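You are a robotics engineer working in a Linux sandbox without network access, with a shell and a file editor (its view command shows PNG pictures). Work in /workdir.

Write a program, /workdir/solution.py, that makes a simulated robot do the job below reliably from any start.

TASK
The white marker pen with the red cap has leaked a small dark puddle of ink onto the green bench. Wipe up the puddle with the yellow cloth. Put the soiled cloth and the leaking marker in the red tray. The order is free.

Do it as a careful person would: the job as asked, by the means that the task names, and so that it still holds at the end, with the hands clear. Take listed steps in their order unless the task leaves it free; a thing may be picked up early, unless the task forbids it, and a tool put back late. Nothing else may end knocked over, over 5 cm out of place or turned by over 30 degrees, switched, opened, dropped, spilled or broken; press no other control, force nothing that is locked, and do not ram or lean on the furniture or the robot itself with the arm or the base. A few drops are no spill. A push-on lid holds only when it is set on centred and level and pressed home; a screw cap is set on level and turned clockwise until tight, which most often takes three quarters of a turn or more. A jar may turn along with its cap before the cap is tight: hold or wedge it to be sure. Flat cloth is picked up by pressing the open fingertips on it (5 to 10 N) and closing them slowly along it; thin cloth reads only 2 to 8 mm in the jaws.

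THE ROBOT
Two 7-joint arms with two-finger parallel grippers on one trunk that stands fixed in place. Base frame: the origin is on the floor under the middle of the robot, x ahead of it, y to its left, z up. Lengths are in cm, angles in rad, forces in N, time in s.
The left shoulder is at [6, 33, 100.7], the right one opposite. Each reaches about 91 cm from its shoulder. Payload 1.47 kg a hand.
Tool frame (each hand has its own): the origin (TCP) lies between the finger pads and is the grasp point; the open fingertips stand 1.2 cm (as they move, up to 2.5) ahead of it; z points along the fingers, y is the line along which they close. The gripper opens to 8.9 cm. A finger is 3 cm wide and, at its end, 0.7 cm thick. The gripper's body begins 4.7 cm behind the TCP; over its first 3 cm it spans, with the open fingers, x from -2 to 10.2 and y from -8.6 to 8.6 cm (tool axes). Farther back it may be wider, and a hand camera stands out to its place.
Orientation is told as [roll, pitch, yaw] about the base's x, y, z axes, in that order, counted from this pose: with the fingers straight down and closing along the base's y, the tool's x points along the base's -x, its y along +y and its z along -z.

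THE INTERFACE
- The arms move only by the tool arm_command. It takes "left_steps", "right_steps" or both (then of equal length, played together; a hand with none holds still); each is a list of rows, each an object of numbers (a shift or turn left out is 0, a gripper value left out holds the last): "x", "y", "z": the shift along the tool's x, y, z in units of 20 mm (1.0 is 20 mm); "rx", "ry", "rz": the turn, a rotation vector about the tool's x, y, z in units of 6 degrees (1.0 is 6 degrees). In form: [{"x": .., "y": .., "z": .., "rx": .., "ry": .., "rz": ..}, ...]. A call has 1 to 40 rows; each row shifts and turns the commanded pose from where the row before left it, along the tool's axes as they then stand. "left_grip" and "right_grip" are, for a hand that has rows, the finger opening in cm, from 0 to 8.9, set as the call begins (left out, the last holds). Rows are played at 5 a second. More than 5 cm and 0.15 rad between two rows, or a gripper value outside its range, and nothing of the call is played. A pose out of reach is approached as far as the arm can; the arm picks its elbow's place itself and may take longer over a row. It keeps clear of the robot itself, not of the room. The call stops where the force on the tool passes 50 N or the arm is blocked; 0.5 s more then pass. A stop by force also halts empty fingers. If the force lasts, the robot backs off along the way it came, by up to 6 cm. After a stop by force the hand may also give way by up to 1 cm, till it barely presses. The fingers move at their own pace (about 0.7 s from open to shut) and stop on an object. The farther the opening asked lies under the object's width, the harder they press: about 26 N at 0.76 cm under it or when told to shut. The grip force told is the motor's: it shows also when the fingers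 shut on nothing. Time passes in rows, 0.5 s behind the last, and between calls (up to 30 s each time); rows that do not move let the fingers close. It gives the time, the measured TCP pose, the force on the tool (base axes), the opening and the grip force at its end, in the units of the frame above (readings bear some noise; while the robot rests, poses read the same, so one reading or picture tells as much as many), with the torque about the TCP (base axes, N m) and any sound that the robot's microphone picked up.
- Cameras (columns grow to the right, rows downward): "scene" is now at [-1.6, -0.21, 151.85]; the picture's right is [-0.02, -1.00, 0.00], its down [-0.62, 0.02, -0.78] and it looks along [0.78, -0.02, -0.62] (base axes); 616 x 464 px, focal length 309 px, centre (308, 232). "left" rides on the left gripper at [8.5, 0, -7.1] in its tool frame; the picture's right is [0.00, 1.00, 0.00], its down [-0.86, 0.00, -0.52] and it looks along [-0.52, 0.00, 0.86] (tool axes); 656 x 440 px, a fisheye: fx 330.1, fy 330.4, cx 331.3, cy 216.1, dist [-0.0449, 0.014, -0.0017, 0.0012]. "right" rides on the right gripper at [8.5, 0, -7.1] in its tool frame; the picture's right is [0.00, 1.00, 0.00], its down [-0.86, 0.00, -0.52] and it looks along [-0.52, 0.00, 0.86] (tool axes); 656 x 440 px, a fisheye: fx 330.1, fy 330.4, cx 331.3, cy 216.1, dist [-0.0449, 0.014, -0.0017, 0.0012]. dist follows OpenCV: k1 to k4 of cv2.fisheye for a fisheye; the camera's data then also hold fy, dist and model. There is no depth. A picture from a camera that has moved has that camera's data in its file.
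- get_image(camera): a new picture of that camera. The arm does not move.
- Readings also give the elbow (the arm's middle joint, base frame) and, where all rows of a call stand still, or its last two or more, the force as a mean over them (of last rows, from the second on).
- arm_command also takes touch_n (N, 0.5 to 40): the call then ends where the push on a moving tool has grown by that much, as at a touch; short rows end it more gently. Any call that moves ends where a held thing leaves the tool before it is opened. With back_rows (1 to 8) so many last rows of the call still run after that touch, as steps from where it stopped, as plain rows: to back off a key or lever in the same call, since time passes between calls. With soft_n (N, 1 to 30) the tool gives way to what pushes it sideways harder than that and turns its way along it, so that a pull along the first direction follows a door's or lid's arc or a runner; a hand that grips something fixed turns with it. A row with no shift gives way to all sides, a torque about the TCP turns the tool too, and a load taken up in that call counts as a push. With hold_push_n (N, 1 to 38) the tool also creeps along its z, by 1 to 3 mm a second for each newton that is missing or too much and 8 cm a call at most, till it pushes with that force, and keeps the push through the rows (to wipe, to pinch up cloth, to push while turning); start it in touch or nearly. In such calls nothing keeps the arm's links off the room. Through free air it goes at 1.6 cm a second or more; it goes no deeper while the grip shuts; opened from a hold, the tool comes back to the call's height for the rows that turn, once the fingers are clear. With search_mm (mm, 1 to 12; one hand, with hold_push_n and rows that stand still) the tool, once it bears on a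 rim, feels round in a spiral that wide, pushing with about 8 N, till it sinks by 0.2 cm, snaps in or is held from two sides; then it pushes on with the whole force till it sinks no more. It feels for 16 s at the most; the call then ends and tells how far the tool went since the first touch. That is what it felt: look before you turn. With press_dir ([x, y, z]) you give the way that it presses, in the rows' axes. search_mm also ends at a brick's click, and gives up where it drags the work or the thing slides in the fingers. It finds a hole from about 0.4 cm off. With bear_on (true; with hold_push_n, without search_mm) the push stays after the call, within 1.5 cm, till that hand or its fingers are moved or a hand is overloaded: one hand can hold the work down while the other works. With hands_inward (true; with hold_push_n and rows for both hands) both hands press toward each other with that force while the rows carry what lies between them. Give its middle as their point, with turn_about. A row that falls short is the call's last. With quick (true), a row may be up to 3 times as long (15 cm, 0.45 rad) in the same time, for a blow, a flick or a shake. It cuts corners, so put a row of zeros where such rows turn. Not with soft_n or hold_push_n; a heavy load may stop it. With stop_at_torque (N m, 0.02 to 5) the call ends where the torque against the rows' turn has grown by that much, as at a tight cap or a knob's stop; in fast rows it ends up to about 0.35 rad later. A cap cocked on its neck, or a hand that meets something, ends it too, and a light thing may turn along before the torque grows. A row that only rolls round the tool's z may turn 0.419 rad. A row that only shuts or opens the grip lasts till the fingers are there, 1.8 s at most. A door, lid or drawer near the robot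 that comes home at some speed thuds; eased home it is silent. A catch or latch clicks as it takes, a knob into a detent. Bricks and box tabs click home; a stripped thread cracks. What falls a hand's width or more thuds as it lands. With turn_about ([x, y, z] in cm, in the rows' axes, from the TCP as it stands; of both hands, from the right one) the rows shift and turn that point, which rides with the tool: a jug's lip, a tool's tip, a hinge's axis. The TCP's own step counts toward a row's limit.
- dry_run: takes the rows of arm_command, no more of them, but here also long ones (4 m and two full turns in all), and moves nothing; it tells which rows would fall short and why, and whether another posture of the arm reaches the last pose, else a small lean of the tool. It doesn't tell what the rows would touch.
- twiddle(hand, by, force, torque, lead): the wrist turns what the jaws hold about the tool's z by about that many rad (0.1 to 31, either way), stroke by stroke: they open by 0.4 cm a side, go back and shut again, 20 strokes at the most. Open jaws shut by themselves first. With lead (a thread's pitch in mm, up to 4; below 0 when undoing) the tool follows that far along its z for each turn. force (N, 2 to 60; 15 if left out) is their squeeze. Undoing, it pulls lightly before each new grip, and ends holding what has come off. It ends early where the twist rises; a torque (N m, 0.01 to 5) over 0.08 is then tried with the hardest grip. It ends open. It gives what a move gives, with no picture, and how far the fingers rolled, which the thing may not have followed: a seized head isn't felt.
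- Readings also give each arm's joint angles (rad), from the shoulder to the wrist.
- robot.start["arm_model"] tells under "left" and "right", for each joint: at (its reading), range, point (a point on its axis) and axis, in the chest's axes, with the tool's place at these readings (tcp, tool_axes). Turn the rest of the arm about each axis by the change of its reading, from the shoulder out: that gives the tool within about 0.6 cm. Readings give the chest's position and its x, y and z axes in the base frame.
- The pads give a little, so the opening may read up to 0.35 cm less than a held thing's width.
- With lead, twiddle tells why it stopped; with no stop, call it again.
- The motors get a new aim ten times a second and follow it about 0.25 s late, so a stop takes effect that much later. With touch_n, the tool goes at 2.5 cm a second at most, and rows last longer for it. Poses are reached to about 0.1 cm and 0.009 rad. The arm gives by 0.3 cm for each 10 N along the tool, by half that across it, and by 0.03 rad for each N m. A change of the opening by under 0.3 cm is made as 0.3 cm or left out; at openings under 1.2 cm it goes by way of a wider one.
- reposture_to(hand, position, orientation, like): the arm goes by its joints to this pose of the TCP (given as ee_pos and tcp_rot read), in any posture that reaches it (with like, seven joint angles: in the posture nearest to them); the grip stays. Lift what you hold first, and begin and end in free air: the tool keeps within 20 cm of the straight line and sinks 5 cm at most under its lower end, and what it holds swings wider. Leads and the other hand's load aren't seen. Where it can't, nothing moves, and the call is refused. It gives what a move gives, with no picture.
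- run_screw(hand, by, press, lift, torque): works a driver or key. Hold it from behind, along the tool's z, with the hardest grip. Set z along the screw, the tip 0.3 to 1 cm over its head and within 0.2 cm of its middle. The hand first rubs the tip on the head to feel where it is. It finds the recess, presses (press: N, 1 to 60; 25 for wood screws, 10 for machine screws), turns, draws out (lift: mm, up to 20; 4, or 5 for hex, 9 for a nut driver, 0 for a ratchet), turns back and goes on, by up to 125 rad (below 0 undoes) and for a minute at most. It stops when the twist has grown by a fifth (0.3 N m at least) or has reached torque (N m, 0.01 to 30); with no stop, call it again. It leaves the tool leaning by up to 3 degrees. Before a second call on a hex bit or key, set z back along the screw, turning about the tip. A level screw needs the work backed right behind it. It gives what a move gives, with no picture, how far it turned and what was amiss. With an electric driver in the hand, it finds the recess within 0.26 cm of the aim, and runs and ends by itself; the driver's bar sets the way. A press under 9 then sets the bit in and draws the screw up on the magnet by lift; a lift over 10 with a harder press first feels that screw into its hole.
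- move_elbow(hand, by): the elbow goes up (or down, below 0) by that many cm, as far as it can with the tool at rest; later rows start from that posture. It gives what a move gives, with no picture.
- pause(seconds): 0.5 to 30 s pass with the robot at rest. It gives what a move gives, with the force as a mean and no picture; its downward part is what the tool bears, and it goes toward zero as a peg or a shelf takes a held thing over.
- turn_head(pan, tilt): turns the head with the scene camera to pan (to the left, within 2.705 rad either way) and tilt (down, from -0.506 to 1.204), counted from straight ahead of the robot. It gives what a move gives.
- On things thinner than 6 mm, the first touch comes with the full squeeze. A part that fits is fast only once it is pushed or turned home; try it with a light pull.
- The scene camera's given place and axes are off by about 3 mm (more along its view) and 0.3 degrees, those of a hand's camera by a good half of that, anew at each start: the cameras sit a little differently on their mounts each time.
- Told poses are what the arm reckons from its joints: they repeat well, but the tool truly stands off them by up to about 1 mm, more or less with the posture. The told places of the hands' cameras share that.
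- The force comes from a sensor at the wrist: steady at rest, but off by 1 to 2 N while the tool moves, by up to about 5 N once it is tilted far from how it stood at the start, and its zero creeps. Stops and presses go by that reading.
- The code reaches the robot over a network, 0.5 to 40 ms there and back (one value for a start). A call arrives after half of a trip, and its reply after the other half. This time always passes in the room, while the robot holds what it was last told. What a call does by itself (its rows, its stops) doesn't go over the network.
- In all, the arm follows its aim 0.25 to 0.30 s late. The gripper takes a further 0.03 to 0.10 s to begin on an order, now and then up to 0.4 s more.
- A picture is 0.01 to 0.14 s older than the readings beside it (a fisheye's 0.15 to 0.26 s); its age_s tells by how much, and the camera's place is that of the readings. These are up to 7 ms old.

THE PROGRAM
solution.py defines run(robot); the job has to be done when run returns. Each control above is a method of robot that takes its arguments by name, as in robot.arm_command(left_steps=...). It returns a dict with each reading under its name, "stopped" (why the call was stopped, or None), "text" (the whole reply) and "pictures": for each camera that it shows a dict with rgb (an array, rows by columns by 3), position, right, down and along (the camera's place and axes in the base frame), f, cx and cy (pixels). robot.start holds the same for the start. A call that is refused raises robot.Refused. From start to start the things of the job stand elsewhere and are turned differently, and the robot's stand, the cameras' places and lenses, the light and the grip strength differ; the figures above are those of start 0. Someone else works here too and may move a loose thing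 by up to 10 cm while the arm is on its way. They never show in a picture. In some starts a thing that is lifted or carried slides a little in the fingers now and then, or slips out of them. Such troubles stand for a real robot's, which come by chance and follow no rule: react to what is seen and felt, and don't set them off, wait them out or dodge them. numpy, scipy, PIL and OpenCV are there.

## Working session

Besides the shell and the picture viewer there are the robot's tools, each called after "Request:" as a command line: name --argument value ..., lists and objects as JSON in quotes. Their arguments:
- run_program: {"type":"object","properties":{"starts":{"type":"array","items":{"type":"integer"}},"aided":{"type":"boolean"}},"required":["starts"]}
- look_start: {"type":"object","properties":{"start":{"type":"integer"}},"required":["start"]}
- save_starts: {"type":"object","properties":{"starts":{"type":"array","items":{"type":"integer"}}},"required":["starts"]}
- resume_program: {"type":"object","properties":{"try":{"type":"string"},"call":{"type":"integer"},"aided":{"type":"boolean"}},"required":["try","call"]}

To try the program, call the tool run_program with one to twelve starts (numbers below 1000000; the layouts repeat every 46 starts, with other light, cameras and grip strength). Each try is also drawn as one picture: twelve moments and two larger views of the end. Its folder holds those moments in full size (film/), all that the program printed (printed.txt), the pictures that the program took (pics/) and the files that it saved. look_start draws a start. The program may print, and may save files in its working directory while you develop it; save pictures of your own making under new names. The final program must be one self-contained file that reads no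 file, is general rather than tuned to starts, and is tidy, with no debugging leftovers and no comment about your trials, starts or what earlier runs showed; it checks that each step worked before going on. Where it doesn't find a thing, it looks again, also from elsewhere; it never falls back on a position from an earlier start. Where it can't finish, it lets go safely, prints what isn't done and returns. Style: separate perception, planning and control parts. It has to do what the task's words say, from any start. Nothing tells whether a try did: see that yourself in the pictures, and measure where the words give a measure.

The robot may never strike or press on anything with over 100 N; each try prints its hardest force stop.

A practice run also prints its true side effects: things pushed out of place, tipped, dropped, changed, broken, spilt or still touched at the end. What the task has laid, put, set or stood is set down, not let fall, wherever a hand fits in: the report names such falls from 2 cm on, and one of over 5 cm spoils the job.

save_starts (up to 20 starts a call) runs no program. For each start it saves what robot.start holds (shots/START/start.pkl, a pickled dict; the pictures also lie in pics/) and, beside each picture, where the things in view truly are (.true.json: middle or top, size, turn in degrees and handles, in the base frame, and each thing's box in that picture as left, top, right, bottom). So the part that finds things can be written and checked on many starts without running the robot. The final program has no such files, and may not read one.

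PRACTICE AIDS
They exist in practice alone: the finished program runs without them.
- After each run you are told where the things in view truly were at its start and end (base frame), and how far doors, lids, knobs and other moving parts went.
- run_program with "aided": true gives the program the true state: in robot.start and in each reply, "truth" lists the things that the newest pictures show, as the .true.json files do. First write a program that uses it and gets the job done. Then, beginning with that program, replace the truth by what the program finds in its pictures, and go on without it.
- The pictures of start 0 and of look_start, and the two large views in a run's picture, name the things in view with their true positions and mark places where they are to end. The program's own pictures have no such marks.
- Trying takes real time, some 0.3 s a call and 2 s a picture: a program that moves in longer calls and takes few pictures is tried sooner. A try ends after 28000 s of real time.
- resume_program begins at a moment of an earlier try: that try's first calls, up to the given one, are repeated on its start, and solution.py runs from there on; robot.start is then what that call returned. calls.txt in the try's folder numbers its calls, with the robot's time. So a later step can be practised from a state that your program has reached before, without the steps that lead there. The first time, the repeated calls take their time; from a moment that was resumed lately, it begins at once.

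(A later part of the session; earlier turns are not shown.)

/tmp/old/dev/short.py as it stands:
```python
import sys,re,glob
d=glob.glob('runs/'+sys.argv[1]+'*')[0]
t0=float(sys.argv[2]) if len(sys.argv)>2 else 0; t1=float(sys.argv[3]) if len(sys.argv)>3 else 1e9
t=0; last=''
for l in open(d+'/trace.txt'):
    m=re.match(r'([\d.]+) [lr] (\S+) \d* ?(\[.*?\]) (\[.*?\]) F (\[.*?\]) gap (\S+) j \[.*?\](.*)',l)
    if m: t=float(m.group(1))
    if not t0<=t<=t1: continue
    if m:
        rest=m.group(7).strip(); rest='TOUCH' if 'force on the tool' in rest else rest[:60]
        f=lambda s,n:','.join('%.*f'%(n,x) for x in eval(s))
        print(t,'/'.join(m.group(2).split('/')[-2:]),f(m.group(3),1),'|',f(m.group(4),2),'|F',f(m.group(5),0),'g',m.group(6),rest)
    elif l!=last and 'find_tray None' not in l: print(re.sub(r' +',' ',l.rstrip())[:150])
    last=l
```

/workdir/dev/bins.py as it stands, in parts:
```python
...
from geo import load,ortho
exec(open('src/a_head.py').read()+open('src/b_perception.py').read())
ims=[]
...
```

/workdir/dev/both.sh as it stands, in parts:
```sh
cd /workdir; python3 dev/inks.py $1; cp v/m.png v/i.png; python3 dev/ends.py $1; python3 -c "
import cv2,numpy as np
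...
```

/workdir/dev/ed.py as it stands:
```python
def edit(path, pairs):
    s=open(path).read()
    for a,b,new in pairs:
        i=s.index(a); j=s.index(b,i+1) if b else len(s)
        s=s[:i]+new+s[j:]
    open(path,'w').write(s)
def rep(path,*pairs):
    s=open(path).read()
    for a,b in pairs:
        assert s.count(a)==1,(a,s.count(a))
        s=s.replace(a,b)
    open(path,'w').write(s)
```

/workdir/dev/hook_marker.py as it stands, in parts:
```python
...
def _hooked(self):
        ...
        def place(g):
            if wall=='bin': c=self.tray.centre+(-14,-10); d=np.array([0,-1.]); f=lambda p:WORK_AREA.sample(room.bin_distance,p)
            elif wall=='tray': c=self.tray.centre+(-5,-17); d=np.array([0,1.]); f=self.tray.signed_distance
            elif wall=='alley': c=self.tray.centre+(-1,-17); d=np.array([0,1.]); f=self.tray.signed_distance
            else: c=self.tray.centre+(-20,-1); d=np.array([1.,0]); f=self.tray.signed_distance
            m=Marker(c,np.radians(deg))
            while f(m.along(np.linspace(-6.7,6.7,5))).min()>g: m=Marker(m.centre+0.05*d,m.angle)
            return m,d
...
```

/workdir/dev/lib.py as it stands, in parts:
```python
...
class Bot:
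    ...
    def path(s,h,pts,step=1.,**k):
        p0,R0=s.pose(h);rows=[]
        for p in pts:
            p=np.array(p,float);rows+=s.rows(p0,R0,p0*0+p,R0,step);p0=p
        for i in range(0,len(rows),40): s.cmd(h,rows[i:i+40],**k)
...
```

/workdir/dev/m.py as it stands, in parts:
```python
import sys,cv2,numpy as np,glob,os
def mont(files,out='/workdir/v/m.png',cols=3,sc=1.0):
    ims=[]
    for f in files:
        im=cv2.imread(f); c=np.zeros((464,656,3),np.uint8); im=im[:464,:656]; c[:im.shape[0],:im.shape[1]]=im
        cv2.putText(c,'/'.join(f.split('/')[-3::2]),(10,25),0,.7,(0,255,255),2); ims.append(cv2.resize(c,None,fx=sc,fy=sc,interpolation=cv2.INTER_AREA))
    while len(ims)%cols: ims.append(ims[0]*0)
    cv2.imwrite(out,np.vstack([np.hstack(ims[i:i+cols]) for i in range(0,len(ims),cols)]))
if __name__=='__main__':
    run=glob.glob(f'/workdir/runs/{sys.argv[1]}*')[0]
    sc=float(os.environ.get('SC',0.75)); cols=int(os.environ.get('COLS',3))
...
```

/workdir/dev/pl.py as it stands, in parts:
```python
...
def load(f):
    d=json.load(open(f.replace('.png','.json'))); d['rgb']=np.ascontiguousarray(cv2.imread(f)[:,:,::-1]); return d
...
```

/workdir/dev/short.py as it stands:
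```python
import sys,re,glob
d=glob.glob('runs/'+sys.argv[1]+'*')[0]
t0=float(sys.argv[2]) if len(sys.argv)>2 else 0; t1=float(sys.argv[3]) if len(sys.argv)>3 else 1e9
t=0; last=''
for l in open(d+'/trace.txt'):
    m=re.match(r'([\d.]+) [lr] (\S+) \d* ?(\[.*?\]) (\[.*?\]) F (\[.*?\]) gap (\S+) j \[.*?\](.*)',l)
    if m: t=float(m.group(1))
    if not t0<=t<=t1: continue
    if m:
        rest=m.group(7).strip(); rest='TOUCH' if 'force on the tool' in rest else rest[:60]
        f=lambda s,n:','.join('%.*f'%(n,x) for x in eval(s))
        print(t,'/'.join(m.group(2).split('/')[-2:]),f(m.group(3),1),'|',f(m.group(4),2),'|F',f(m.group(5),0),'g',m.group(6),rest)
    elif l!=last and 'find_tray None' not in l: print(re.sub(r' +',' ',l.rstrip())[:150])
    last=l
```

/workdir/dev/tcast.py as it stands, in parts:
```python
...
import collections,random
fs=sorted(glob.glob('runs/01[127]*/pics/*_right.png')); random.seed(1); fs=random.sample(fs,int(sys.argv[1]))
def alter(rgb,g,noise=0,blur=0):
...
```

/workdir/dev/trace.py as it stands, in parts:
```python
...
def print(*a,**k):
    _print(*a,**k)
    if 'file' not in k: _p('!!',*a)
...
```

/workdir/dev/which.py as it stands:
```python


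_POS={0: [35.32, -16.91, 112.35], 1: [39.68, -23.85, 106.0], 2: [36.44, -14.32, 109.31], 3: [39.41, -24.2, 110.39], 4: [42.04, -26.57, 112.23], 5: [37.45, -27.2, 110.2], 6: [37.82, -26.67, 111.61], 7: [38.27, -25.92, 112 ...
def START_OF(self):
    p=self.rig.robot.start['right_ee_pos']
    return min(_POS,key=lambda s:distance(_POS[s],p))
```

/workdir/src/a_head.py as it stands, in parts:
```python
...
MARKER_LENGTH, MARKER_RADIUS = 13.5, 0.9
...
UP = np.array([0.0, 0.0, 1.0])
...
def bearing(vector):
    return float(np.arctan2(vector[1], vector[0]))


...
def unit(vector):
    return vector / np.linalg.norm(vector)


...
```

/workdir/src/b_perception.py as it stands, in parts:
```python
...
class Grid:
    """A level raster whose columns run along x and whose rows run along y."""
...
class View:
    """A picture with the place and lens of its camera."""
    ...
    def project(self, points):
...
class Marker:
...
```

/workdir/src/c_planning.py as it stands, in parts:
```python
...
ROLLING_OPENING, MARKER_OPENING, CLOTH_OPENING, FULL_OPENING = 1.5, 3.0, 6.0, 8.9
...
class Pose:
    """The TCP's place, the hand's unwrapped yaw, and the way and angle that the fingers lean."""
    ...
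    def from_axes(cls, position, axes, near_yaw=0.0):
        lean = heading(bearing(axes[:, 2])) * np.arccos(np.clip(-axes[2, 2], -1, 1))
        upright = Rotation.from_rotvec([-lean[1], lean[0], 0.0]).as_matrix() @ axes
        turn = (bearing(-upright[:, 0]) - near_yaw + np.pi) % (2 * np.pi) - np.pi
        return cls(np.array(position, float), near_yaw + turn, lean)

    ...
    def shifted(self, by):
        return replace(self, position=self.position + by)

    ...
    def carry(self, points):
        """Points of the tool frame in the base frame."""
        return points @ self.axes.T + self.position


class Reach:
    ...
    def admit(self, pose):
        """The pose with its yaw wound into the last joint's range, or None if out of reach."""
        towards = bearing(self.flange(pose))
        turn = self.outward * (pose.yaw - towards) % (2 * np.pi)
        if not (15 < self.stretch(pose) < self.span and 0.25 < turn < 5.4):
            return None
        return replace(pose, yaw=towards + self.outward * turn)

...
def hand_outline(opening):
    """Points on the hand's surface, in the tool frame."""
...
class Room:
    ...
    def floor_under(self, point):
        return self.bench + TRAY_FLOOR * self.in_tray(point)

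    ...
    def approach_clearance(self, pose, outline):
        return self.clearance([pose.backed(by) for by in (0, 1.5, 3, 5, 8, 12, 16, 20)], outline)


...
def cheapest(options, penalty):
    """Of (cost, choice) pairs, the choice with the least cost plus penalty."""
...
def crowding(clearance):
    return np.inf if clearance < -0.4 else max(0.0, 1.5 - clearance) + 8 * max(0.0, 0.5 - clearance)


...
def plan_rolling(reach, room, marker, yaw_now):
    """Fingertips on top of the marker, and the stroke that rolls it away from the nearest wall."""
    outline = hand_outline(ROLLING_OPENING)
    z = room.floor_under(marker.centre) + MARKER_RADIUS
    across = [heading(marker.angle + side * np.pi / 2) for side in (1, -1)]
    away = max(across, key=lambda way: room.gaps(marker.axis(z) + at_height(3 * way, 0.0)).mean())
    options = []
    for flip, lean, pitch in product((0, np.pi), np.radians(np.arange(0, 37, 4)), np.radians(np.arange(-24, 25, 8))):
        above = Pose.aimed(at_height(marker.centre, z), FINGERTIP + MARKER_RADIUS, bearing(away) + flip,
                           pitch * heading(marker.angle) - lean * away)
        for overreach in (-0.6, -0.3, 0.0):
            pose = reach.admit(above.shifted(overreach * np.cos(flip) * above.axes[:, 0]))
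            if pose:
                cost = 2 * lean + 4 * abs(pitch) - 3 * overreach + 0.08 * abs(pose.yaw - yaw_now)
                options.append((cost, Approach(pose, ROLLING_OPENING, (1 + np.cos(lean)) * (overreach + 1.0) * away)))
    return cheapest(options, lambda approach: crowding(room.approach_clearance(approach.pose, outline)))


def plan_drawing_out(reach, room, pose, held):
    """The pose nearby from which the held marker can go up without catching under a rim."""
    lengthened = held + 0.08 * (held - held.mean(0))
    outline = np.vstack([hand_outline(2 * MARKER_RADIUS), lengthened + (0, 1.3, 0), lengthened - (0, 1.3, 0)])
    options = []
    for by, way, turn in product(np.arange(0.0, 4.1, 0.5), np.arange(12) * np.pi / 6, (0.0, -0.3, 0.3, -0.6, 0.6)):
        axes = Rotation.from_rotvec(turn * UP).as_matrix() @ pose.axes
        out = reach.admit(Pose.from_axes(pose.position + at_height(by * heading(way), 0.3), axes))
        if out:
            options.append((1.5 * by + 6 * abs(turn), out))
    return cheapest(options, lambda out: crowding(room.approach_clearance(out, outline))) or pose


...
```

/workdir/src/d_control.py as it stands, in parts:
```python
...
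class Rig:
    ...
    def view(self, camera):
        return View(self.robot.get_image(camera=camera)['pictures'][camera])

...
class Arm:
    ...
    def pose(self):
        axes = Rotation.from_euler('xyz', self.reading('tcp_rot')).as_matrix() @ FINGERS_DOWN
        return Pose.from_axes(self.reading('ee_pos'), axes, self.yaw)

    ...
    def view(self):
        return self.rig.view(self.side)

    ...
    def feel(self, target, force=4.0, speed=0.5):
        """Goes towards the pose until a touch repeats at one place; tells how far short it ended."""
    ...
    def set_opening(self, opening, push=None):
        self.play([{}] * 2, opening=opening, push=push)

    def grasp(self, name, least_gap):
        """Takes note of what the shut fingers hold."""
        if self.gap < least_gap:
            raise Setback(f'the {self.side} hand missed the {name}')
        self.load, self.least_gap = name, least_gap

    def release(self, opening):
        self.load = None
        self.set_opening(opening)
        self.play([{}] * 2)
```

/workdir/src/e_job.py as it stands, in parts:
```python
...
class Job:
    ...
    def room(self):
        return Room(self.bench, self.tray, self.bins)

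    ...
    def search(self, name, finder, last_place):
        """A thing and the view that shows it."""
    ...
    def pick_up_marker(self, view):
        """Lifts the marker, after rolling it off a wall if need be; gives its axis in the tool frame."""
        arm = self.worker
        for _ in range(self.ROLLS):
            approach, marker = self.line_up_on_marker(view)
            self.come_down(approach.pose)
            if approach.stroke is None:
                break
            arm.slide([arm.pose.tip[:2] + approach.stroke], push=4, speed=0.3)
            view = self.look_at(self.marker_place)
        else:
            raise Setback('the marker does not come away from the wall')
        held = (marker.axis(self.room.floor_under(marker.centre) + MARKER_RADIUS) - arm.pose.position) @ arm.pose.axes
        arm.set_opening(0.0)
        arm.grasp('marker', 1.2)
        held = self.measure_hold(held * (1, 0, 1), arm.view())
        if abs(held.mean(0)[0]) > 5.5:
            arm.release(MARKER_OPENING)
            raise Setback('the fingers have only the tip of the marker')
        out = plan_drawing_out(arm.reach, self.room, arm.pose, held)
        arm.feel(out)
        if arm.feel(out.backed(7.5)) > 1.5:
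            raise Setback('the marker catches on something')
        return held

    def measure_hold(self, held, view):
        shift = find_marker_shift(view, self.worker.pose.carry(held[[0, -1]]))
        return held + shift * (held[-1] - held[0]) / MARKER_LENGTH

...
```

```bash
cd /workdir; cat > dev/rect.py <<'E'
import sys,json,glob,cv2,numpy as np
sys.path.insert(0,'/workdir')
src=''.join(open(f'/workdir/src/{n}.py').read() for n in ('a_head','b_perception','c_planning'))
exec(src)
run=glob.glob(f'/workdir/runs/{sys.argv[1]}*')[0]; cx,cy,z=map(float,sys.argv[2:5]); lo,hi=int(sys.argv[5]),int(sys.argv[6])
ims=[]
g=Grid((cx,cy),(9.0,4.5),0.05)
for f in sorted(glob.glob(run+'/pics/*_right.png')):
    n=int(f.split('/')[-1][:3])
    if not lo<=n<=hi: continue
    p=json.load(open(f[:-3]+'json')); p['rgb']=cv2.imread(f)[...,::-1]
    v=View(p); c,r=v.project(np.dstack([g.xy,np.full(g.shape,z)]))
    im=cv2.remap(np.ascontiguousarray(p['rgb'][...,::-1]),c,r,cv2.INTER_CUBIC)[::-1].copy()
    for k in range(-4,5): cv2.line(im,(0,90+20*k),(12 if k else 30,90+20*k),(0,255,255),1)
    cv2.putText(im,str(n),(40,20),0,.6,(0,255,255),2); ims.append(im)
while len(ims)%4: ims.append(ims[0]*0)
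cv2.imwrite('/workdir/v/m.png',np.vstack([np.hstack(ims[i:i+4]) for i in range(0,len(ims),4)]))
E
python3 dev/rect.py 033_start47 59.5 -37.5 76.9 14 180
```

```text
(no output)
```

View /workdir/v/m.png

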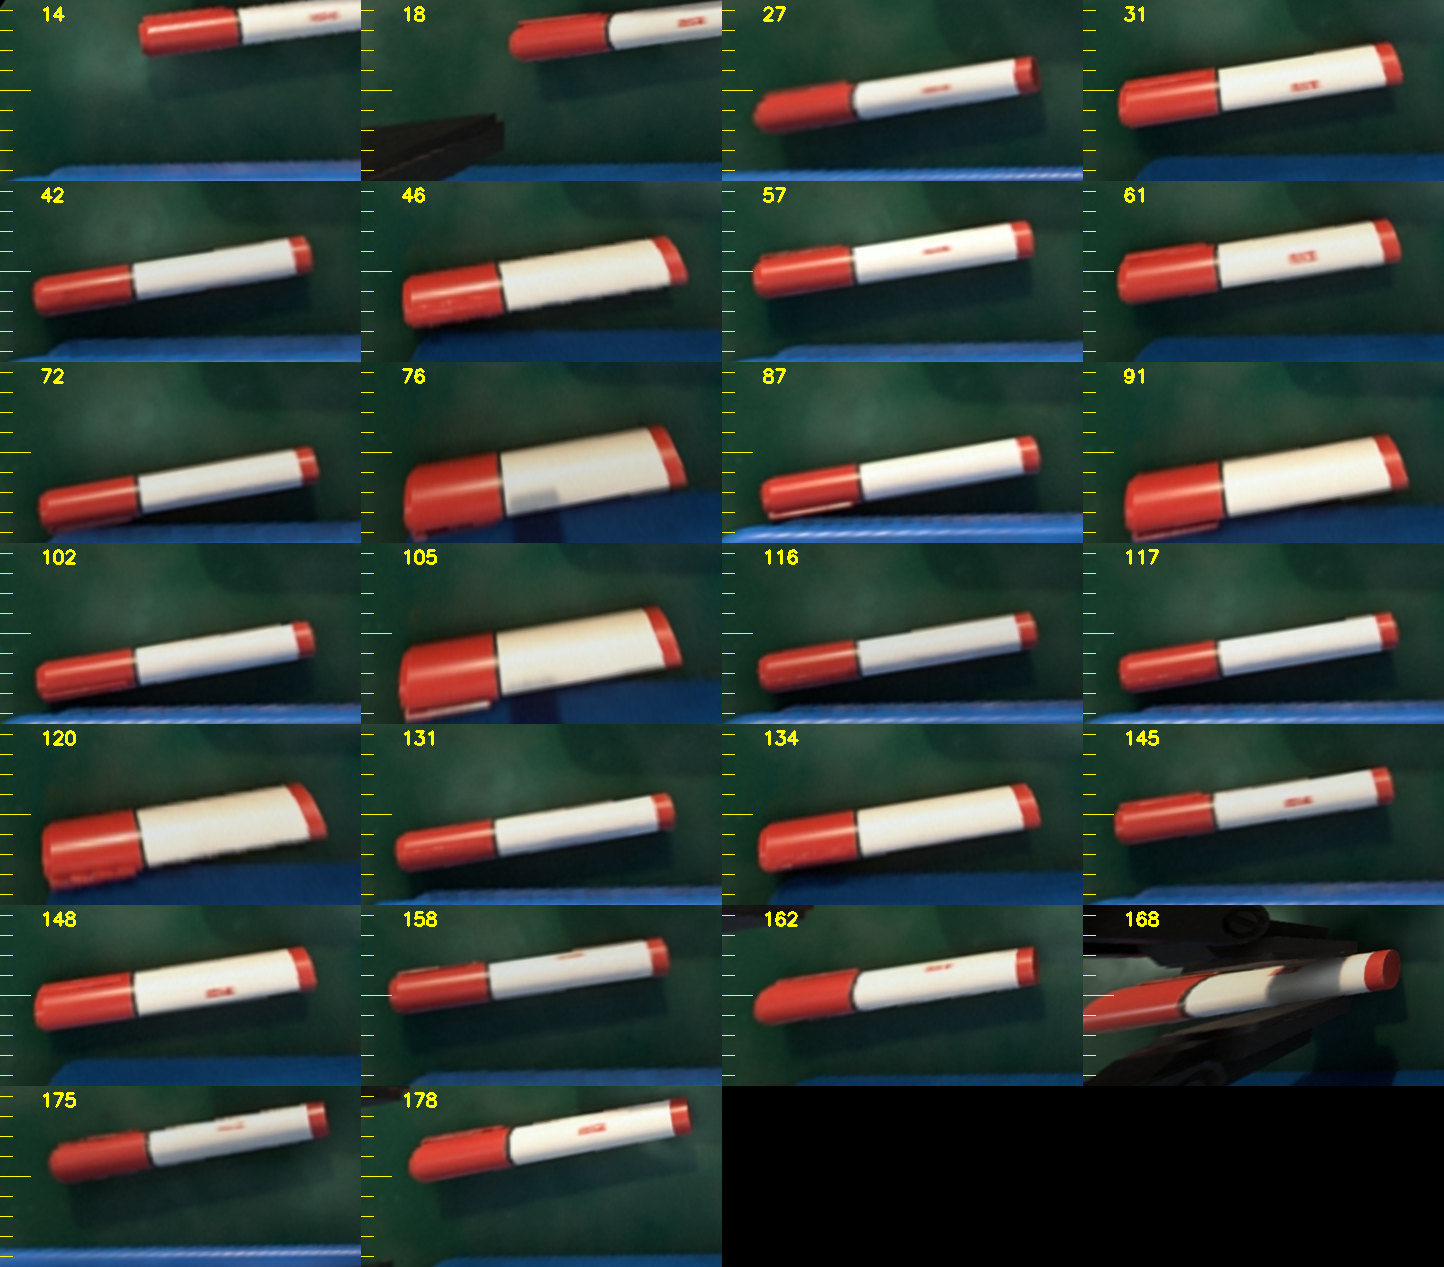

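```bash
cd /workdir; cat dev/ed.py; cat dev/build.sh; python3 - <<'E'
import re
p='src/c_planning.py'; s=open(p).read()
s=s.replace("for overreach in (-0.6, -0.3, 0.0):","for overreach in (-0.5, -0.2, 0.1, 0.4, 0.7):")
s=s.replace("(1 + np.cos(lean)) * (overreach + 1.0) * away","(1 + np.cos(lean)) * (overreach + 0.8) * away")
open(p,'w').write(s)
E
grep -n "overreach" src/c_planning.py; dev/build.sh dev/trace.py dev/which.py dev/hook_marker.py; wc -l solution.py
```

```text
def edit(path, pairs):
    s=open(path).read()
    for a,b,new in pairs:
        i=s.index(a); j=s.index(b,i+1) if b else len(s)
        s=s[:i]+new+s[j:]
    open(path,'w').write(s)
def rep(path,*pairs):
    s=open(path).read()
    for a,b in pairs:
        assert s.count(a)==1,(a,s.count(a))
        s=s.replace(a,b)
    open(path,'w').write(s)
#!/bin/bash
cd /workdir; cat src/[a-e]_*.py "$@" > solution.py; python3 -m py_compile solution.py && echo built
238:        for overreach in (-0.5, -0.2, 0.1, 0.4, 0.7):
239:            pose = reach.admit(above.shifted(overreach * np.cos(flip) * above.axes[:, 0]))
241:                cost = 2 * lean + 4 * abs(pitch) - 3 * overreach + 0.08 * abs(pose.yaw - yaw_now)
242:                options.append((cost, Approach(pose, ROLLING_OPENING, (1 + np.cos(lean)) * (overreach + 0.8) * away)))
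built
1615 solution.py
```

Request:
run_program --starts '[3,9,15,21,4,10,16,22]' --aided true

```text
start 3: the program ran to its end; ended at 157 s after 81 calls; force stops 0; side effects: none; picture: runs/034_start3/film.png
truly, at the start (base frame, cm): 
truly, at the end (base frame, cm): 
stow_marker: the marker slipped out of the right hand

start 9: the program ran to its end; ended at 157 s after 86 calls; force stops 0; side effects: none; picture: runs/034_start9/film.png
truly, at the start (base frame, cm): cleaning cloth middle [56.8, 19.8, 76.1], its own corners [[46.7, 27.8, 76.1], [48.7, 10.2, 76.1], [66.3, 12.0, 76.1], [64.4, 29.6, 76.1]], 100% lying open; reject tray middle [70.0, -17.0, 78.7], turned 0.0 degrees; marker pen middle [52.0, -32.0, 76.9], turned -20.0 degrees; lamp bracket middle [58.2, -48.1, 90.0], turned 85.0 degrees; lamp bracket middle [55.4, -49.9, 89.6], turned 83.0 degrees; lamp bracket middle [57.2, -45.6, 84.6], turned 112.0 degrees; lamp bracket middle [59.6, -45.7, 87.4], turned -99.0 degrees; lamp bracket middle [55.5, -48.9, 84.1], turned -45.0 degrees; lamp bracket middle [55.6, -46.2, 83.1], turned -26.0 degrees; lamp bracket middle [60.8, -46.9, 84.1], turned 6.0 degrees; lamp bracket middle [56.5, -53.4, 86.0], turned -24.0 degrees; thumb screw middle [59.8, 0.5, 76.8], turned -10.0 degrees; lamp bracket middle [55.4, -53.8, 85.3], turned -117.0 degrees; lamp bracket middle [67.6, -43.4, 87.5], turned -123.0 degrees; thumb screw middle [62.2, 4.2, 76.8], turned 170.0 degrees; lamp bracket middle [58.3, -46.5, 79.9], turned 26.0 degrees
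truly, at the end (base frame, cm): 
stow_marker: the marker slipped out of the right hand

start 15: the program ran to its end; ended at 145 s after 77 calls; force stops 0; side effects: none; picture: runs/034_start15/film.png
truly, at the start (base frame, cm): 
truly, at the end (base frame, cm):

start 21: the program ran to its end; ended at 125 s after 64 calls; force stops 0; side effects: none; picture: runs/034_start21/film.png
truly, at the start (base frame, cm): cleaning cloth middle [61.8, 19.8, 76.1], its own corners [[51.7, 27.8, 76.1], [53.7, 10.2, 76.1], [71.3, 12.0, 76.1], [69.4, 29.6, 76.1]], 100% lying open; reject tray middle [75.0, -17.0, 78.7], turned 0.0 degrees; marker pen middle [55.6, -19.8, 76.9], turned -171.0 degrees; lamp bracket middle [63.2, -48.1, 90.0], turned 85.0 degrees; lamp bracket middle [60.4, -49.9, 89.6], turned 83.0 degrees; lamp bracket middle [62.2, -45.6, 84.6], turned 112.0 degrees; lamp bracket middle [64.6, -45.7, 87.4], turned -99.0 degrees; lamp bracket middle [60.6, -46.2, 83.1], turned -26.0 degrees; lamp bracket middle [60.5, -48.9, 84.1], turned -45.0 degrees; lamp bracket middle [65.8, -46.9, 84.1], turned 6.0 degrees; lamp bracket middle [61.5, -53.4, 86.0], turned -24.0 degrees; lamp bracket middle [60.4, -53.8, 85.3], turned -117.0 degrees; lamp bracket middle [72.6, -43.4, 87.5], turned -123.0 degrees; lamp bracket middle [67.5, -44.6, 81.4], turned 176.0 degrees; lamp bracket middle [63.3, -46.5, 79.9], turned 26.0 degrees; thumb screw middle [64.8, 0.5, 76.8], turned -10.0 degrees
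truly, at the end (base frame, cm):

start 4: the program ran to its end; ended at 142 s after 78 calls; force stops 0; side effects: none; picture: runs/034_start4/film.png
truly, at the start (base frame, cm): 
truly, at the end (base frame, cm):

start 10: the program ran to its end; ended at 131 s after 64 calls; force stops 0; side effects: none; picture: runs/034_start10/film.png
truly, at the start (base frame, cm): cleaning cloth middle [66.8, 19.8, 76.1], its own corners [[56.7, 27.8, 76.1], [58.7, 10.2, 76.1], [76.3, 12.0, 76.1], [74.4, 29.6, 76.1]], 100% lying open; reject tray middle [80.0, -17.0, 78.7], turned 0.0 degrees; marker pen middle [59.1, -22.6, 76.9], turned 103.0 degrees; lamp bracket middle [65.4, -49.9, 89.6], turned 83.0 degrees; lamp bracket middle [67.2, -45.6, 84.6], turned 112.0 degrees; lamp bracket middle [68.2, -48.1, 90.0], turned 85.0 degrees; lamp bracket middle [65.6, -46.2, 83.1], turned -26.0 degrees; lamp bracket middle [65.5, -48.9, 84.1], turned -45.0 degrees; lamp bracket middle [69.6, -45.7, 87.4], turned -99.0 degrees; lamp bracket middle [66.5, -53.4, 86.0], turned -24.0 degrees; thumb screw middle [69.8, 0.5, 76.8], turned -10.0 degrees; lamp bracket middle [70.8, -46.9, 84.1], turned 6.0 degrees; lamp bracket middle [65.4, -53.8, 85.3], turned -117.0 degrees
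truly, at the end (base frame, cm):

start 16: the program ran to its end; ended at 127 s after 64 calls; force stops 0; side effects: none; picture: runs/034_start16/film.png
truly, at the start (base frame, cm): cleaning cloth middle [66.8, 19.8, 76.1], its own corners [[56.7, 27.8, 76.1], [58.7, 10.2, 76.1], [76.3, 12.0, 76.1], [74.4, 29.6, 76.1]], 100% lying open; reject tray middle [80.0, -17.0, 78.7], turned 0.0 degrees; marker pen middle [65.4, -30.9, 76.9], turned 79.0 degrees; lamp bracket middle [68.2, -48.1, 90.0], turned 85.0 degrees; lamp bracket middle [67.2, -45.6, 84.6], turned 112.0 degrees; lamp bracket middle [65.4, -49.9, 89.6], turned 83.0 degrees; lamp bracket middle [69.6, -45.7, 87.4], turned -99.0 degrees; lamp bracket middle [65.6, -46.2, 83.1], turned -26.0 degrees; lamp bracket middle [65.5, -48.9, 84.1], turned -45.0 degrees; lamp bracket middle [70.8, -46.9, 84.1], turned 6.0 degrees
truly, at the end (base frame, cm):

start 22: the program ran to its end; ended at 129 s after 67 calls; force stops 0; side effects: none; picture: runs/034_start22/film.png
truly, at the start (base frame, cm): 
truly, at the end (base frame, cm):
```

```bash
cd /workdir; for s in 3 9 15 21 4 10 16 22; do echo "== $s"; sed -n '/HOOK END/,$p' runs/034_start$s/trace.txt | grep -E "find_marker |plan_rolling|plan_marker_grasp|!!|slide" | sed -E 's/ +/ /g; s/ j \[.*\]//' | cut -c1-140 | awk '/slide/{n++; if(n%2)next} {print}' | uniq | head -24; done
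```

```text
== 3
 > find_marker [ 61.13 -32.74] -179.4
 > plan_marker_grasp [ 56.13 -31.81 79.56] yaw -176 lean [ 21. -20.] stroke None
 > find_marker [ 61.4 -32.63] -179.8
!! stow_marker: the marker slipped out of the right hand
 > find_marker [ 58.13 -32.12] 178.4
 > plan_marker_grasp [ 53.42 -31.99 78.97] yaw -182 lean [20. -1.] stroke None
 > find_marker [ 58.35 -31.92] 177.6
 > find_marker [77.09 -8.43] 179.0
== 9
 > find_marker [ 56.25 -37.62] -179.9
 > plan_marker_grasp [ 51.25 -36.65 79.47] yaw -176 lean [ 20. -20.] stroke None
 > find_marker [ 56.21 -37.75] 179.8
!! stow_marker: the marker slipped out of the right hand
 > find_marker [ 58.82 -25.72] 167.8
 > find_marker [ 57.95 -25.55] 163.1
 > plan_marker_grasp [ 54.12 -24.38 78.47] yaw -17 lean [0. 0.] stroke None
 > find_marker [ 58.61 -25.72] 165.0
 > find_marker [ 73.8 -20.56] 179.6
== 15
 > find_marker [ 65.78 -37.88] -0.6
 > plan_marker_grasp [ 60.8 -36.85 79.51] yaw -177 lean [ 20. -20.] stroke None
 > find_marker [ 66.1 -37.9] -0.3
 > find_marker [ 78.01 -17.76] -177.9
== 21
 > find_marker [ 60.15 -37.37] -178.6
 > plan_marker_grasp [ 54.91 -37.39 79.08] yaw -178 lean [30. -2.] stroke None
 > find_marker [ 60.86 -37.27] -179.5
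 > find_marker [ 76.6 -15.6] 176.6
== 4
 > find_marker [ 56.12 -43.7 ] -179.2
 > plan_marker_grasp None
 > plan_rolling [ 56.11 -42.98 80.29] yaw -89 lean [ 0. -24.] stroke [-0.03975066 2.87004292]
 > find_marker [ 56.21 -43.72] -179.6
103.5 r stow_marker/pick_up_marker/slide 10 [56.03, -40.08, 79.56] [0.009, -0.417, -1.561] F [0.1, -0.3, -0.1] gap 1.44 
 > find_marker [ 56.14 -42.65] -179.5
 > plan_marker_grasp [ 51.14 -41.72 79.49] yaw -176 lean [ 21. -20.] stroke None
 > find_marker [ 56.15 -42.6 ] -179.6
 > find_marker [ 71.66 -20.85] 179.5
== 10
 > find_marker [ 64.91 -38.22] -0.1
 > plan_marker_grasp [ 59.74 -38.21 78.96] yaw -180 lean [30. -0.] stroke None
 > find_marker [ 65.32 -37.91] 0.4
 > find_marker [ 77.53 -18.32] 179.1
== 16
 > find_marker [ 64.98 -38.63] 0.3
 > plan_marker_grasp [ 59.36 -37.66 79.52] yaw -174 lean [ 31. -19.] stroke None
 > find_marker [ 65.57 -38.77] -0.3
 > find_marker [ 77.93 -17.76] -179.2
== 22
 > find_marker [ 60.56 -38.1 ] 0.0
 > plan_marker_grasp [ 55.57 -37.12 79.48] yaw -176 lean [ 20. -20.] stroke None
 > find_marker [ 61.1 -38.35] -1.1
 > find_marker [ 73.16 -17.33] -179.7
```

```bash
cd /workdir; for s in 3 9; do echo "== $s"; python3 dev/short.py 034_start$s | sed -n '/HOOK END/,$p' | head -36; done
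```

```text
== 3
HOOK END
 > find_marker [ 61.13 -32.74] -179.4
 > find_marker [ 61.13 -32.74] -179.4
 > plan_marker_grasp [ 56.13 -31.81 79.56] yaw -176 lean [ 21. -20.] stroke None
97.4 travel/move 49.3,-25.2,97.2 | 0.39,0.33,-3.00 |F -0,0,0 g 2.96 
98.6 travel/move 51.6,-27.4,90.9 | 0.38,0.32,-3.00 |F 0,0,0 g 2.96 
 > find_marker [ 61.4 -32.63] -179.8
99.8 come_down/move 53.4,-29.0,86.6 | 0.39,0.33,-3.00 |F -0,0,-0 g 2.96 
103.2 come_down/feel 55.9,-31.4,80.4 | 0.38,0.33,-3.01 |F 0,0,-0 g 2.96 
105.2 come_down/feel 56.2,-31.8,79.5 | 0.38,0.33,-3.01 |F -0,0,0 g 2.96 TOUCH
106.4 come_down/feel 56.2,-31.7,79.5 | 0.38,0.33,-3.00 |F 0,-0,1 g 2.96 TOUCH
107.6 pick_up_marker/set_opening 56.2,-31.7,79.5 | 0.38,0.33,-3.00 |F 0,0,0 g 1.8 
 > find_marker_shift 0.25
 > plan_drawing_out [ 56.21 -31.72 79.76] yaw -175 lean [ 21. -20.]
108.4 pick_up_marker/feel 56.2,-31.7,79.7 | 0.38,0.33,-3.00 |F 0,0,-0 g 1.8 
111.5 pick_up_marker/feel 54.0,-29.6,85.0 | 0.38,0.33,-3.00 |F 0,0,0 g 0.0 stopped in row 14 (right hand): the held thing left the tool
112.6 pick_up_marker/feel 54.0,-29.6,85.0 | 0.38,0.33,-3.00 |F 0,0,0 g 0.0 
!! stow_marker: the marker slipped out of the right hand
115.1 _run/free_hands 49.2,-25.1,97.2 | 0.38,0.33,-3.00 |F 0,0,-0 g 3.0 
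120.9 travel/move 61.4,-32.6,100.0 | -0.00,0.00,-0.50 |F -0,0,0 g 8.88 
 > find_marker [ 58.13 -32.12] 178.4
 > find_tray [ 75.1 -12.01] 1.0
 > find_marker [ 58.13 -32.12] 178.4
 > find_tray [ 75.1 -12.01] 1.0
 > plan_marker_grasp [ 53.42 -31.99 78.97] yaw -182 lean [20. -1.] stroke None
128.1 travel/move 46.9,-31.9,97.1 | -0.00,0.35,3.12 |F 0,-0,0 g 2.96 
129.1 travel/move 48.9,-31.8,91.2 | -0.00,0.35,3.11 |F 0,-0,0 g 2.96 
 > find_marker [ 58.35 -31.92] 177.6
130.2 come_down/move 50.8,-31.6,86.5 | -0.00,0.35,3.12 |F 0,0,0 g 2.96 
133.8 come_down/feel 53.1,-31.8,79.8 | -0.00,0.35,3.12 |F 0,0,0 g 2.96 
135.7 come_down/feel 53.4,-31.7,78.9 | 0.00,0.35,3.11 |F -0,0,0 g 2.96 TOUCH
136.7 come_down/feel 53.4,-31.7,78.9 | 0.00,0.35,3.11 |F -0,0,1 g 2.96 TOUCH
137.8 pick_up_marker/set_opening 53.4,-31.7,79.0 | 0.00,0.35,3.11 |F -0,0,2 g 1.93 
 > find_marker_shift 0.25
 > plan_drawing_out [ 53.43 -31.69 79.31] yaw -182 lean [20. -1.]
138.6 pick_up_marker/feel 53.4,-31.7,79.2 | 0.00,0.34,3.11 |F 0,0,0 g 1.88 
== 9
HOOK END
 > find_marker [ 56.25 -37.62] -179.9
 > find_marker [ 56.25 -37.62] -179.9
 > plan_marker_grasp [ 51.25 -36.65 79.47] yaw -176 lean [ 20. -20.] stroke None
96.9 travel/move 44.4,-29.9,97.0 | 0.38,0.33,-3.01 |F 0,-0,0 g 3.03 
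98.0 travel/move 46.9,-32.3,90.9 | 0.38,0.32,-3.00 |F 0,0,-0 g 3.03 
 > find_marker [ 56.21 -37.75] 179.8
99.2 come_down/move 48.4,-34.0,86.5 | 0.39,0.33,-3.01 |F 0,0,0 g 3.03 
102.7 come_down/feel 51.0,-36.4,80.4 | 0.38,0.32,-3.02 |F -0,-0,0 g 3.03 
105.0 come_down/feel 51.3,-36.9,79.4 | 0.39,0.32,-3.00 |F 0,-0,1 g 3.0 TOUCH
106.1 come_down/feel 51.3,-36.9,79.4 | 0.39,0.32,-3.00 |F -0,-0,1 g 3.03 TOUCH
107.5 pick_up_marker/set_opening 51.3,-36.9,79.4 | 0.38,0.32,-3.01 |F -0,-0,-0 g 1.77 
 > find_marker_shift 0.25
 > plan_drawing_out [ 51.3 -36.85 79.66] yaw -176 lean [ 20. -20.]
108.3 pick_up_marker/feel 51.3,-36.9,79.6 | 0.38,0.32,-3.01 |F -0,-0,-0 g 1.77 
112.2 pick_up_marker/feel 48.7,-34.3,86.2 | 0.38,0.33,-3.01 |F 0,-0,-0 g 1.77 
 > plan_marker_placing [ 65.48 -15.4 80.06] yaw -180 lean [20. -0.]
 > plan_low_route [array([ 48.2, -33.8, 87.5]), array([ 62.7, -15.4, 87.6])]
113.0 lay_marker_in_tray/move 48.2,-33.8,87.5 | 0.38,0.33,-3.01 |F 0,-0,-0 g 1.77 
114.6 lay_marker_in_tray/move 55.5,-24.6,87.5 | 0.20,0.34,-3.07 |F -0,-0,0 g 0.0 stopped in row 7 (right hand): the held thing left the tool;
115.8 lay_marker_in_tray/move 55.5,-24.6,87.5 | 0.20,0.35,-3.07 |F -0,0,0 g 0.0 
!! stow_marker: the marker slipped out of the right hand
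117.8 _run/free_hands 51.9,-22.7,97.1 | 0.20,0.35,-3.07 |F -0,-0,0 g 3.0 
123.3 travel/move 56.3,-37.8,100.0 | 0.00,0.01,-0.59 |F -0,0,-0 g 8.88 
 > find_marker [ 58.82 -25.72] 167.8
 > find_tray [ 70.15 -16.9 ] 0.0
125.3 travel/move 58.8,-25.8,100.0 | -0.00,0.00,-0.60 |F 0,0,0 g 8.88 
 > find_marker [ 57.95 -25.55] 163.1
 > find_tray [ 70.15 -16.9 ] 0.0
 > plan_marker_grasp [ 54.12 -24.38 78.47] yaw -17 lean [0. 0.] stroke None
127.2 travel/move 54.1,-24.3,96.9 | -0.00,-0.00,-0.30 |F 0,-0,-0 g 3.0 
128.2 travel/move 54.1,-24.4,91.5 | -0.00,-0.00,-0.30 |F -0,0,1 g 3.0 
 > find_marker [ 58.61 -25.72] 165.0
 > find_tray [ 70.15 -16.9 ] 0.0
129.8 come_down/move 54.1,-24.6,86.4 | 0.01,0.00,-0.29 |F 0,-0,0 g 3.0 
133.4 come_down/feel 54.1,-24.6,79.7 | -0.00,0.00,-0.29 |F -0,0,-0 g 3.0 TOUCH
```

```bash
cd /workdir; cat > dev/slips.py <<'E'
import glob,re,numpy as np
rows=[]
for f in sorted(glob.glob('runs/*/trace.txt')):
    L=open(f).read().split('\n'); lean=None; cur=None; mk=None; seen=set()
    for l in L:
        m=re.search(r'> find_marker \[\s*([-\d.]+)\s+([-\d.]+)\s*\]',l)
        if m: mk=np.array([float(m.group(1)),float(m.group(2))])
        m=re.search(r'plan_marker_grasp.*?\[\s*([-\d.]+)\s+([-\d.]+)\s+([-\d.]+)\s*\].*lean \[\s*([-\d.]+)\s+([-\d.]+)\s*\]',l)
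        if m and mk is not None:
            lean=np.array([float(m.group(4)),float(m.group(5))]); off=np.linalg.norm(np.array([float(m.group(1)),float(m.group(2))])+1.6*np.radians(lean)-mk)
        m=re.match(r'([\d.]+) [lr] (\S+) \d* ?\[(.*?)\] .* gap (\S+) j \[.*?\](.*)',l)
        if m:
            t=float(m.group(1)); z=float(m.group(3).split(',')[2]); g=float(m.group(4))
            if 'pick_up_marker/set_opening' in m.group(2) and 1.2<g<2.4 and lean is not None:
                cur=dict(run=f.split('/')[1],t=t,z=z,lean=lean,g=g,off=off,slip=None); rows.append(cur)
            if cur and 'left the tool' in m.group(5) and cur['slip'] is None:
                cur['slip']=(round(t-cur['t'],1),round(z-cur['z'],1),m.group(2).split('/')[-2:])
            if 'release' in m.group(2): cur=None
print(len(rows))
for lo,hi in ((0,5),(5,15),(15,24),(24,60)):
    r=[x for x in rows if lo<=np.linalg.norm(x['lean'])<hi]; print(lo,hi,len(r),sum(x['slip'] is not None for x in r))
for lo,hi in ((0,1),(1,2.5),(2.5,3.5),(3.5,9)):
    r=[x for x in rows if lo<=x['off']<hi]; print('off',lo,hi,len(r),sum(x['slip'] is not None for x in r))
for x in rows:
    if x['slip']: print(x['run'],x['lean'],round(x['off'],1),x['g'],x['slip'])
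E
python3 dev/slips.py
```

```text
128
0 5 75 1
5 15 25 0
15 24 14 1
24 60 14 3
off 0 1 89 2
off 1 2.5 14 0
off 2.5 3.5 3 1
off 3.5 9 22 2
014_start15 [  0. -33.] 0.6 1.4 (2.7, 9.0, ['lay_marker_in_tray', 'move'])
017_start24 [0. 0.] 0.0 1.63 (1.5, 5.9, ['pick_up_marker', 'move'])
033_start47 [  3. -21.] 3.0 1.66 (4.0, 6.1, ['pick_up_marker', 'feel'])
034_start3 [ 21. -20.] 4.4 1.8 (3.9, 5.6, ['pick_up_marker', 'feel'])
034_start9 [ 20. -20.] 4.5 1.77 (7.1, 8.1, ['lay_marker_in_tray', 'move'])
```

```bash
cd /workdir; python3 - <<'E'
import sys; sys.path.insert(0,'dev')
from ed import *
rep('src/c_planning.py',('''def plan_drawing_out(reach, room, pose, held):''','''def plan_righting(reach, room, pose, held):
    """For a hand that leans across the marker: the upright pose to which it can draw it along the bench."""
    axis = unit(pose.axes @ (held[-1] - held[0]))
    roll = np.arctan2(pose.axes[:, 2] @ np.cross(UP, axis), -pose.axes[2, 2])
    if abs(roll) < 0.17:
        return None
    axes = Rotation.from_rotvec(-roll * axis).as_matrix() @ pose.axes
    upright = Pose.from_axes(pose.carry(held[0]) - axes @ held[0] + 0.2 * UP, axes)
    away = np.sign(roll) * np.cross(axis, UP)
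    poses = [(0.3 * by, reach.admit(upright.shifted(by * away))) for by in np.arange(0.0, 6.1, 0.5)]
    outline = np.vstack([hand_outline(MARKER_OPENING), held])
    return cheapest([option for option in poses if option[1]],
                    lambda out: crowding(room.approach_clearance(out.shifted(-UP), outline) - 0.8))


def plan_drawing_out(reach, room, pose, held):'''))
edit('src/e_job.py',[('''        held = (marker.axis(self.room.floor_under''','''        if abs(held.mean(0)[0]) > 5.5:''','''        held = self.close_on_marker(marker)
        upright = plan_righting(arm.reach, self.room, arm.pose, held)
        if upright:
            arm.feel(upright, speed=0.3)
            back, front = arm.pose.carry(held[[0, -1]])[:, :2]
            self.marker_place = (back + front) / 2
            arm.release(MARKER_OPENING)
            arm.feel(arm.pose.shifted(-2 * UP), speed=0.2)
            held = self.close_on_marker(Marker(self.marker_place, bearing(front - back)))
''')])
rep('src/e_job.py',('''    def measure_hold(self, held, view):''','''    def close_on_marker(self, marker):
        arm = self.worker
        held = (marker.axis(self.room.floor_under(marker.centre) + MARKER_RADIUS) - arm.pose.position) @ arm.pose.axes
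        arm.set_opening(0.0)
        arm.grasp('marker', 1.2)
        return self.measure_hold(held * (1, 0, 1), arm.view())

    def measure_hold(self, held, view):'''))
E
sed -n '/def pick_up_marker/,/def lay_marker_in_tray/p' src/e_job.py; cat dev/trace.py; cat dev/pl.py | head -40
```

```text
    def pick_up_marker(self, view):
        """Lifts the marker, after rolling it off a wall if need be; gives its axis in the tool frame."""
        arm = self.worker
        for _ in range(self.ROLLS):
            approach, marker = self.line_up_on_marker(view)
            self.come_down(approach.pose)
            if approach.stroke is None:
                break
            arm.slide([arm.pose.tip[:2] + approach.stroke], push=4, speed=0.3)
            view = self.look_at(self.marker_place)
        else:
            raise Setback('the marker does not come away from the wall')
        held = self.close_on_marker(marker)
        upright = plan_righting(arm.reach, self.room, arm.pose, held)
        if upright:
            arm.feel(upright, speed=0.3)
            back, front = arm.pose.carry(held[[0, -1]])[:, :2]
            self.marker_place = (back + front) / 2
            arm.release(MARKER_OPENING)
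            arm.feel(arm.pose.shifted(-2 * UP), speed=0.2)
            held = self.close_on_marker(Marker(self.marker_place, bearing(front - back)))
        if abs(held.mean(0)[0]) > 5.5:
            arm.release(MARKER_OPENING)
            raise Setback('the fingers have only the tip of the marker')
        out = plan_drawing_out(arm.reach, self.room, arm.pose, held)
        arm.feel(out)
        if arm.feel(out.backed(7.5)) > 1.5:
            raise Setback('the marker catches on something')
        return held

    def close_on_marker(self, marker):
        arm = self.worker
        held = (marker.axis(self.room.floor_under(marker.centre) + MARKER_RADIUS) - arm.pose.position) @ arm.pose.axes
        arm.set_opening(0.0)
        arm.grasp('marker', 1.2)
        return self.measure_hold(held * (1, 0, 1), arm.view())

    def measure_hold(self, held, view):
        shift = find_marker_shift(view, self.worker.pose.carry(held[[0, -1]]))
        return held + shift * (held[-1] - held[0]) / MARKER_LENGTH

    def lay_marker_in_tray(self, held):


# ---- dev trace
import traceback as _tb
_log=open('trace.txt','w')
def _p(*a): print(*a,file=_log,flush=True)
_cmd=Rig.command
def _command(self,**a):
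    r=_cmd(self,**a); l=self.readings
    h='left' if 'left_steps' in a else 'right'
    st=[f.name for f in _tb.extract_stack() if f.name not in('_command','play','run','persist','<module>','_run_code','_run_module_as_main')][-3:]
    extra=[x for x in l['text'].split('\n') if any(w in x for w in ('short','sound','heard','thud','reach'))]
    _p(l['time_s'],h[0],'/'.join(st),len(a[h+'_steps']),l[h+'_ee_pos'],l[h+'_tcp_rot'],'F',l[h+'_force'],'gap',l[h+'_finger_gap'],'j',[round(x,1) for x in l[h+'_joint angles']],(r or '')[:75],' '.join(extra)[:200])
    return r
Rig.command=_command
_print=print
def print(*a,**k):
    _print(*a,**k)
    if 'file' not in k: _p('!!',*a)
def _wrap(name,fmt):
    f=globals()[name]
    def g(*a,**k):
        r=f(*a,**k); _p('   >',name,'None' if r is None else fmt(r)); return r
    globals()[name]=g
_P=lambda p:f'{p.position.round(2)} yaw {np.degrees(p.yaw):.0f} lean {np.degrees(p.lean).round(0)}'
for n in ('plan_marker_placing','plan_pinch','plan_run_up','plan_drawing_out','plan_cloth_placing'): _wrap(n,_P)
for n in ('find_tray','find_marker'): _wrap(n,lambda m:f'{m.centre.round(2)} {np.degrees(m.angle):.1f}')
for n in ('find_cloth','find_puddle','find_ink'): _wrap(n,lambda m:f'{m.centre.round(2) if m.area else None} area {m.area:.3f}')
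for n in ('find_bench_height','plan_free_spot','find_marker_shift'): _wrap(n,str)
for n in ('plan_marker_grasp','plan_rolling'): _wrap(n,lambda a:_P(a.pose)+f' stroke {a.stroke}')
_wrap('plan_tray_push',lambda r:[_P(p) for p in r])
_wrap('plan_low_route',lambda r:[p.position.round(1) for p in r])
_call=Rig.call
def _c(self,control,**a):
    r=_call(self,control,**a)
    if control!='arm_command': l=self.readings; h=a['hand']; _p(l['time_s'],h[0],control,l[h+'_ee_pos'],l[h+'_tcp_rot'],l[h+'_joint angles'],r)
    return r
Rig.call=_c
_fi=find_ink
def find_ink(view,bench,puddle):
    g=Grid(puddle.centre,8.0,0.05); col,row=view.project(np.dstack([g.xy,np.full(g.shape,bench)]))
    import os
    n=len([f for f in os.listdir('.') if f.startswith('ink')])
    cv2.imwrite(f'ink{n}.png',cv2.remap(np.ascontiguousarray(view.camera['rgb']),col,row,cv2.INTER_CUBIC)[:,:,::-1])
    return _fi(view,bench,puddle)
import glob,json,numpy as np,cv2
def load(f):
    d=json.load(open(f.replace('.png','.json'))); d['rgb']=np.ascontiguousarray(cv2.imread(f)[:,:,::-1]); return d
exec(''.join(open(f).read() for f in sorted(glob.glob('/workdir/src/[a-e]_*.py'))))
```

```bash
cd /workdir; sed -i "s/'plan_drawing_out','plan_cloth_placing')/'plan_drawing_out','plan_righting','plan_cloth_placing')/" dev/trace.py; sed -i "s/c=self.tray.centre+(-14,-10)/c=self.tray.centre+(-14 if START_OF(self)<12 else -10,-10)/" dev/hook_marker.py; dev/build.sh dev/trace.py dev/which.py dev/hook_marker.py
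```

```text
built
```

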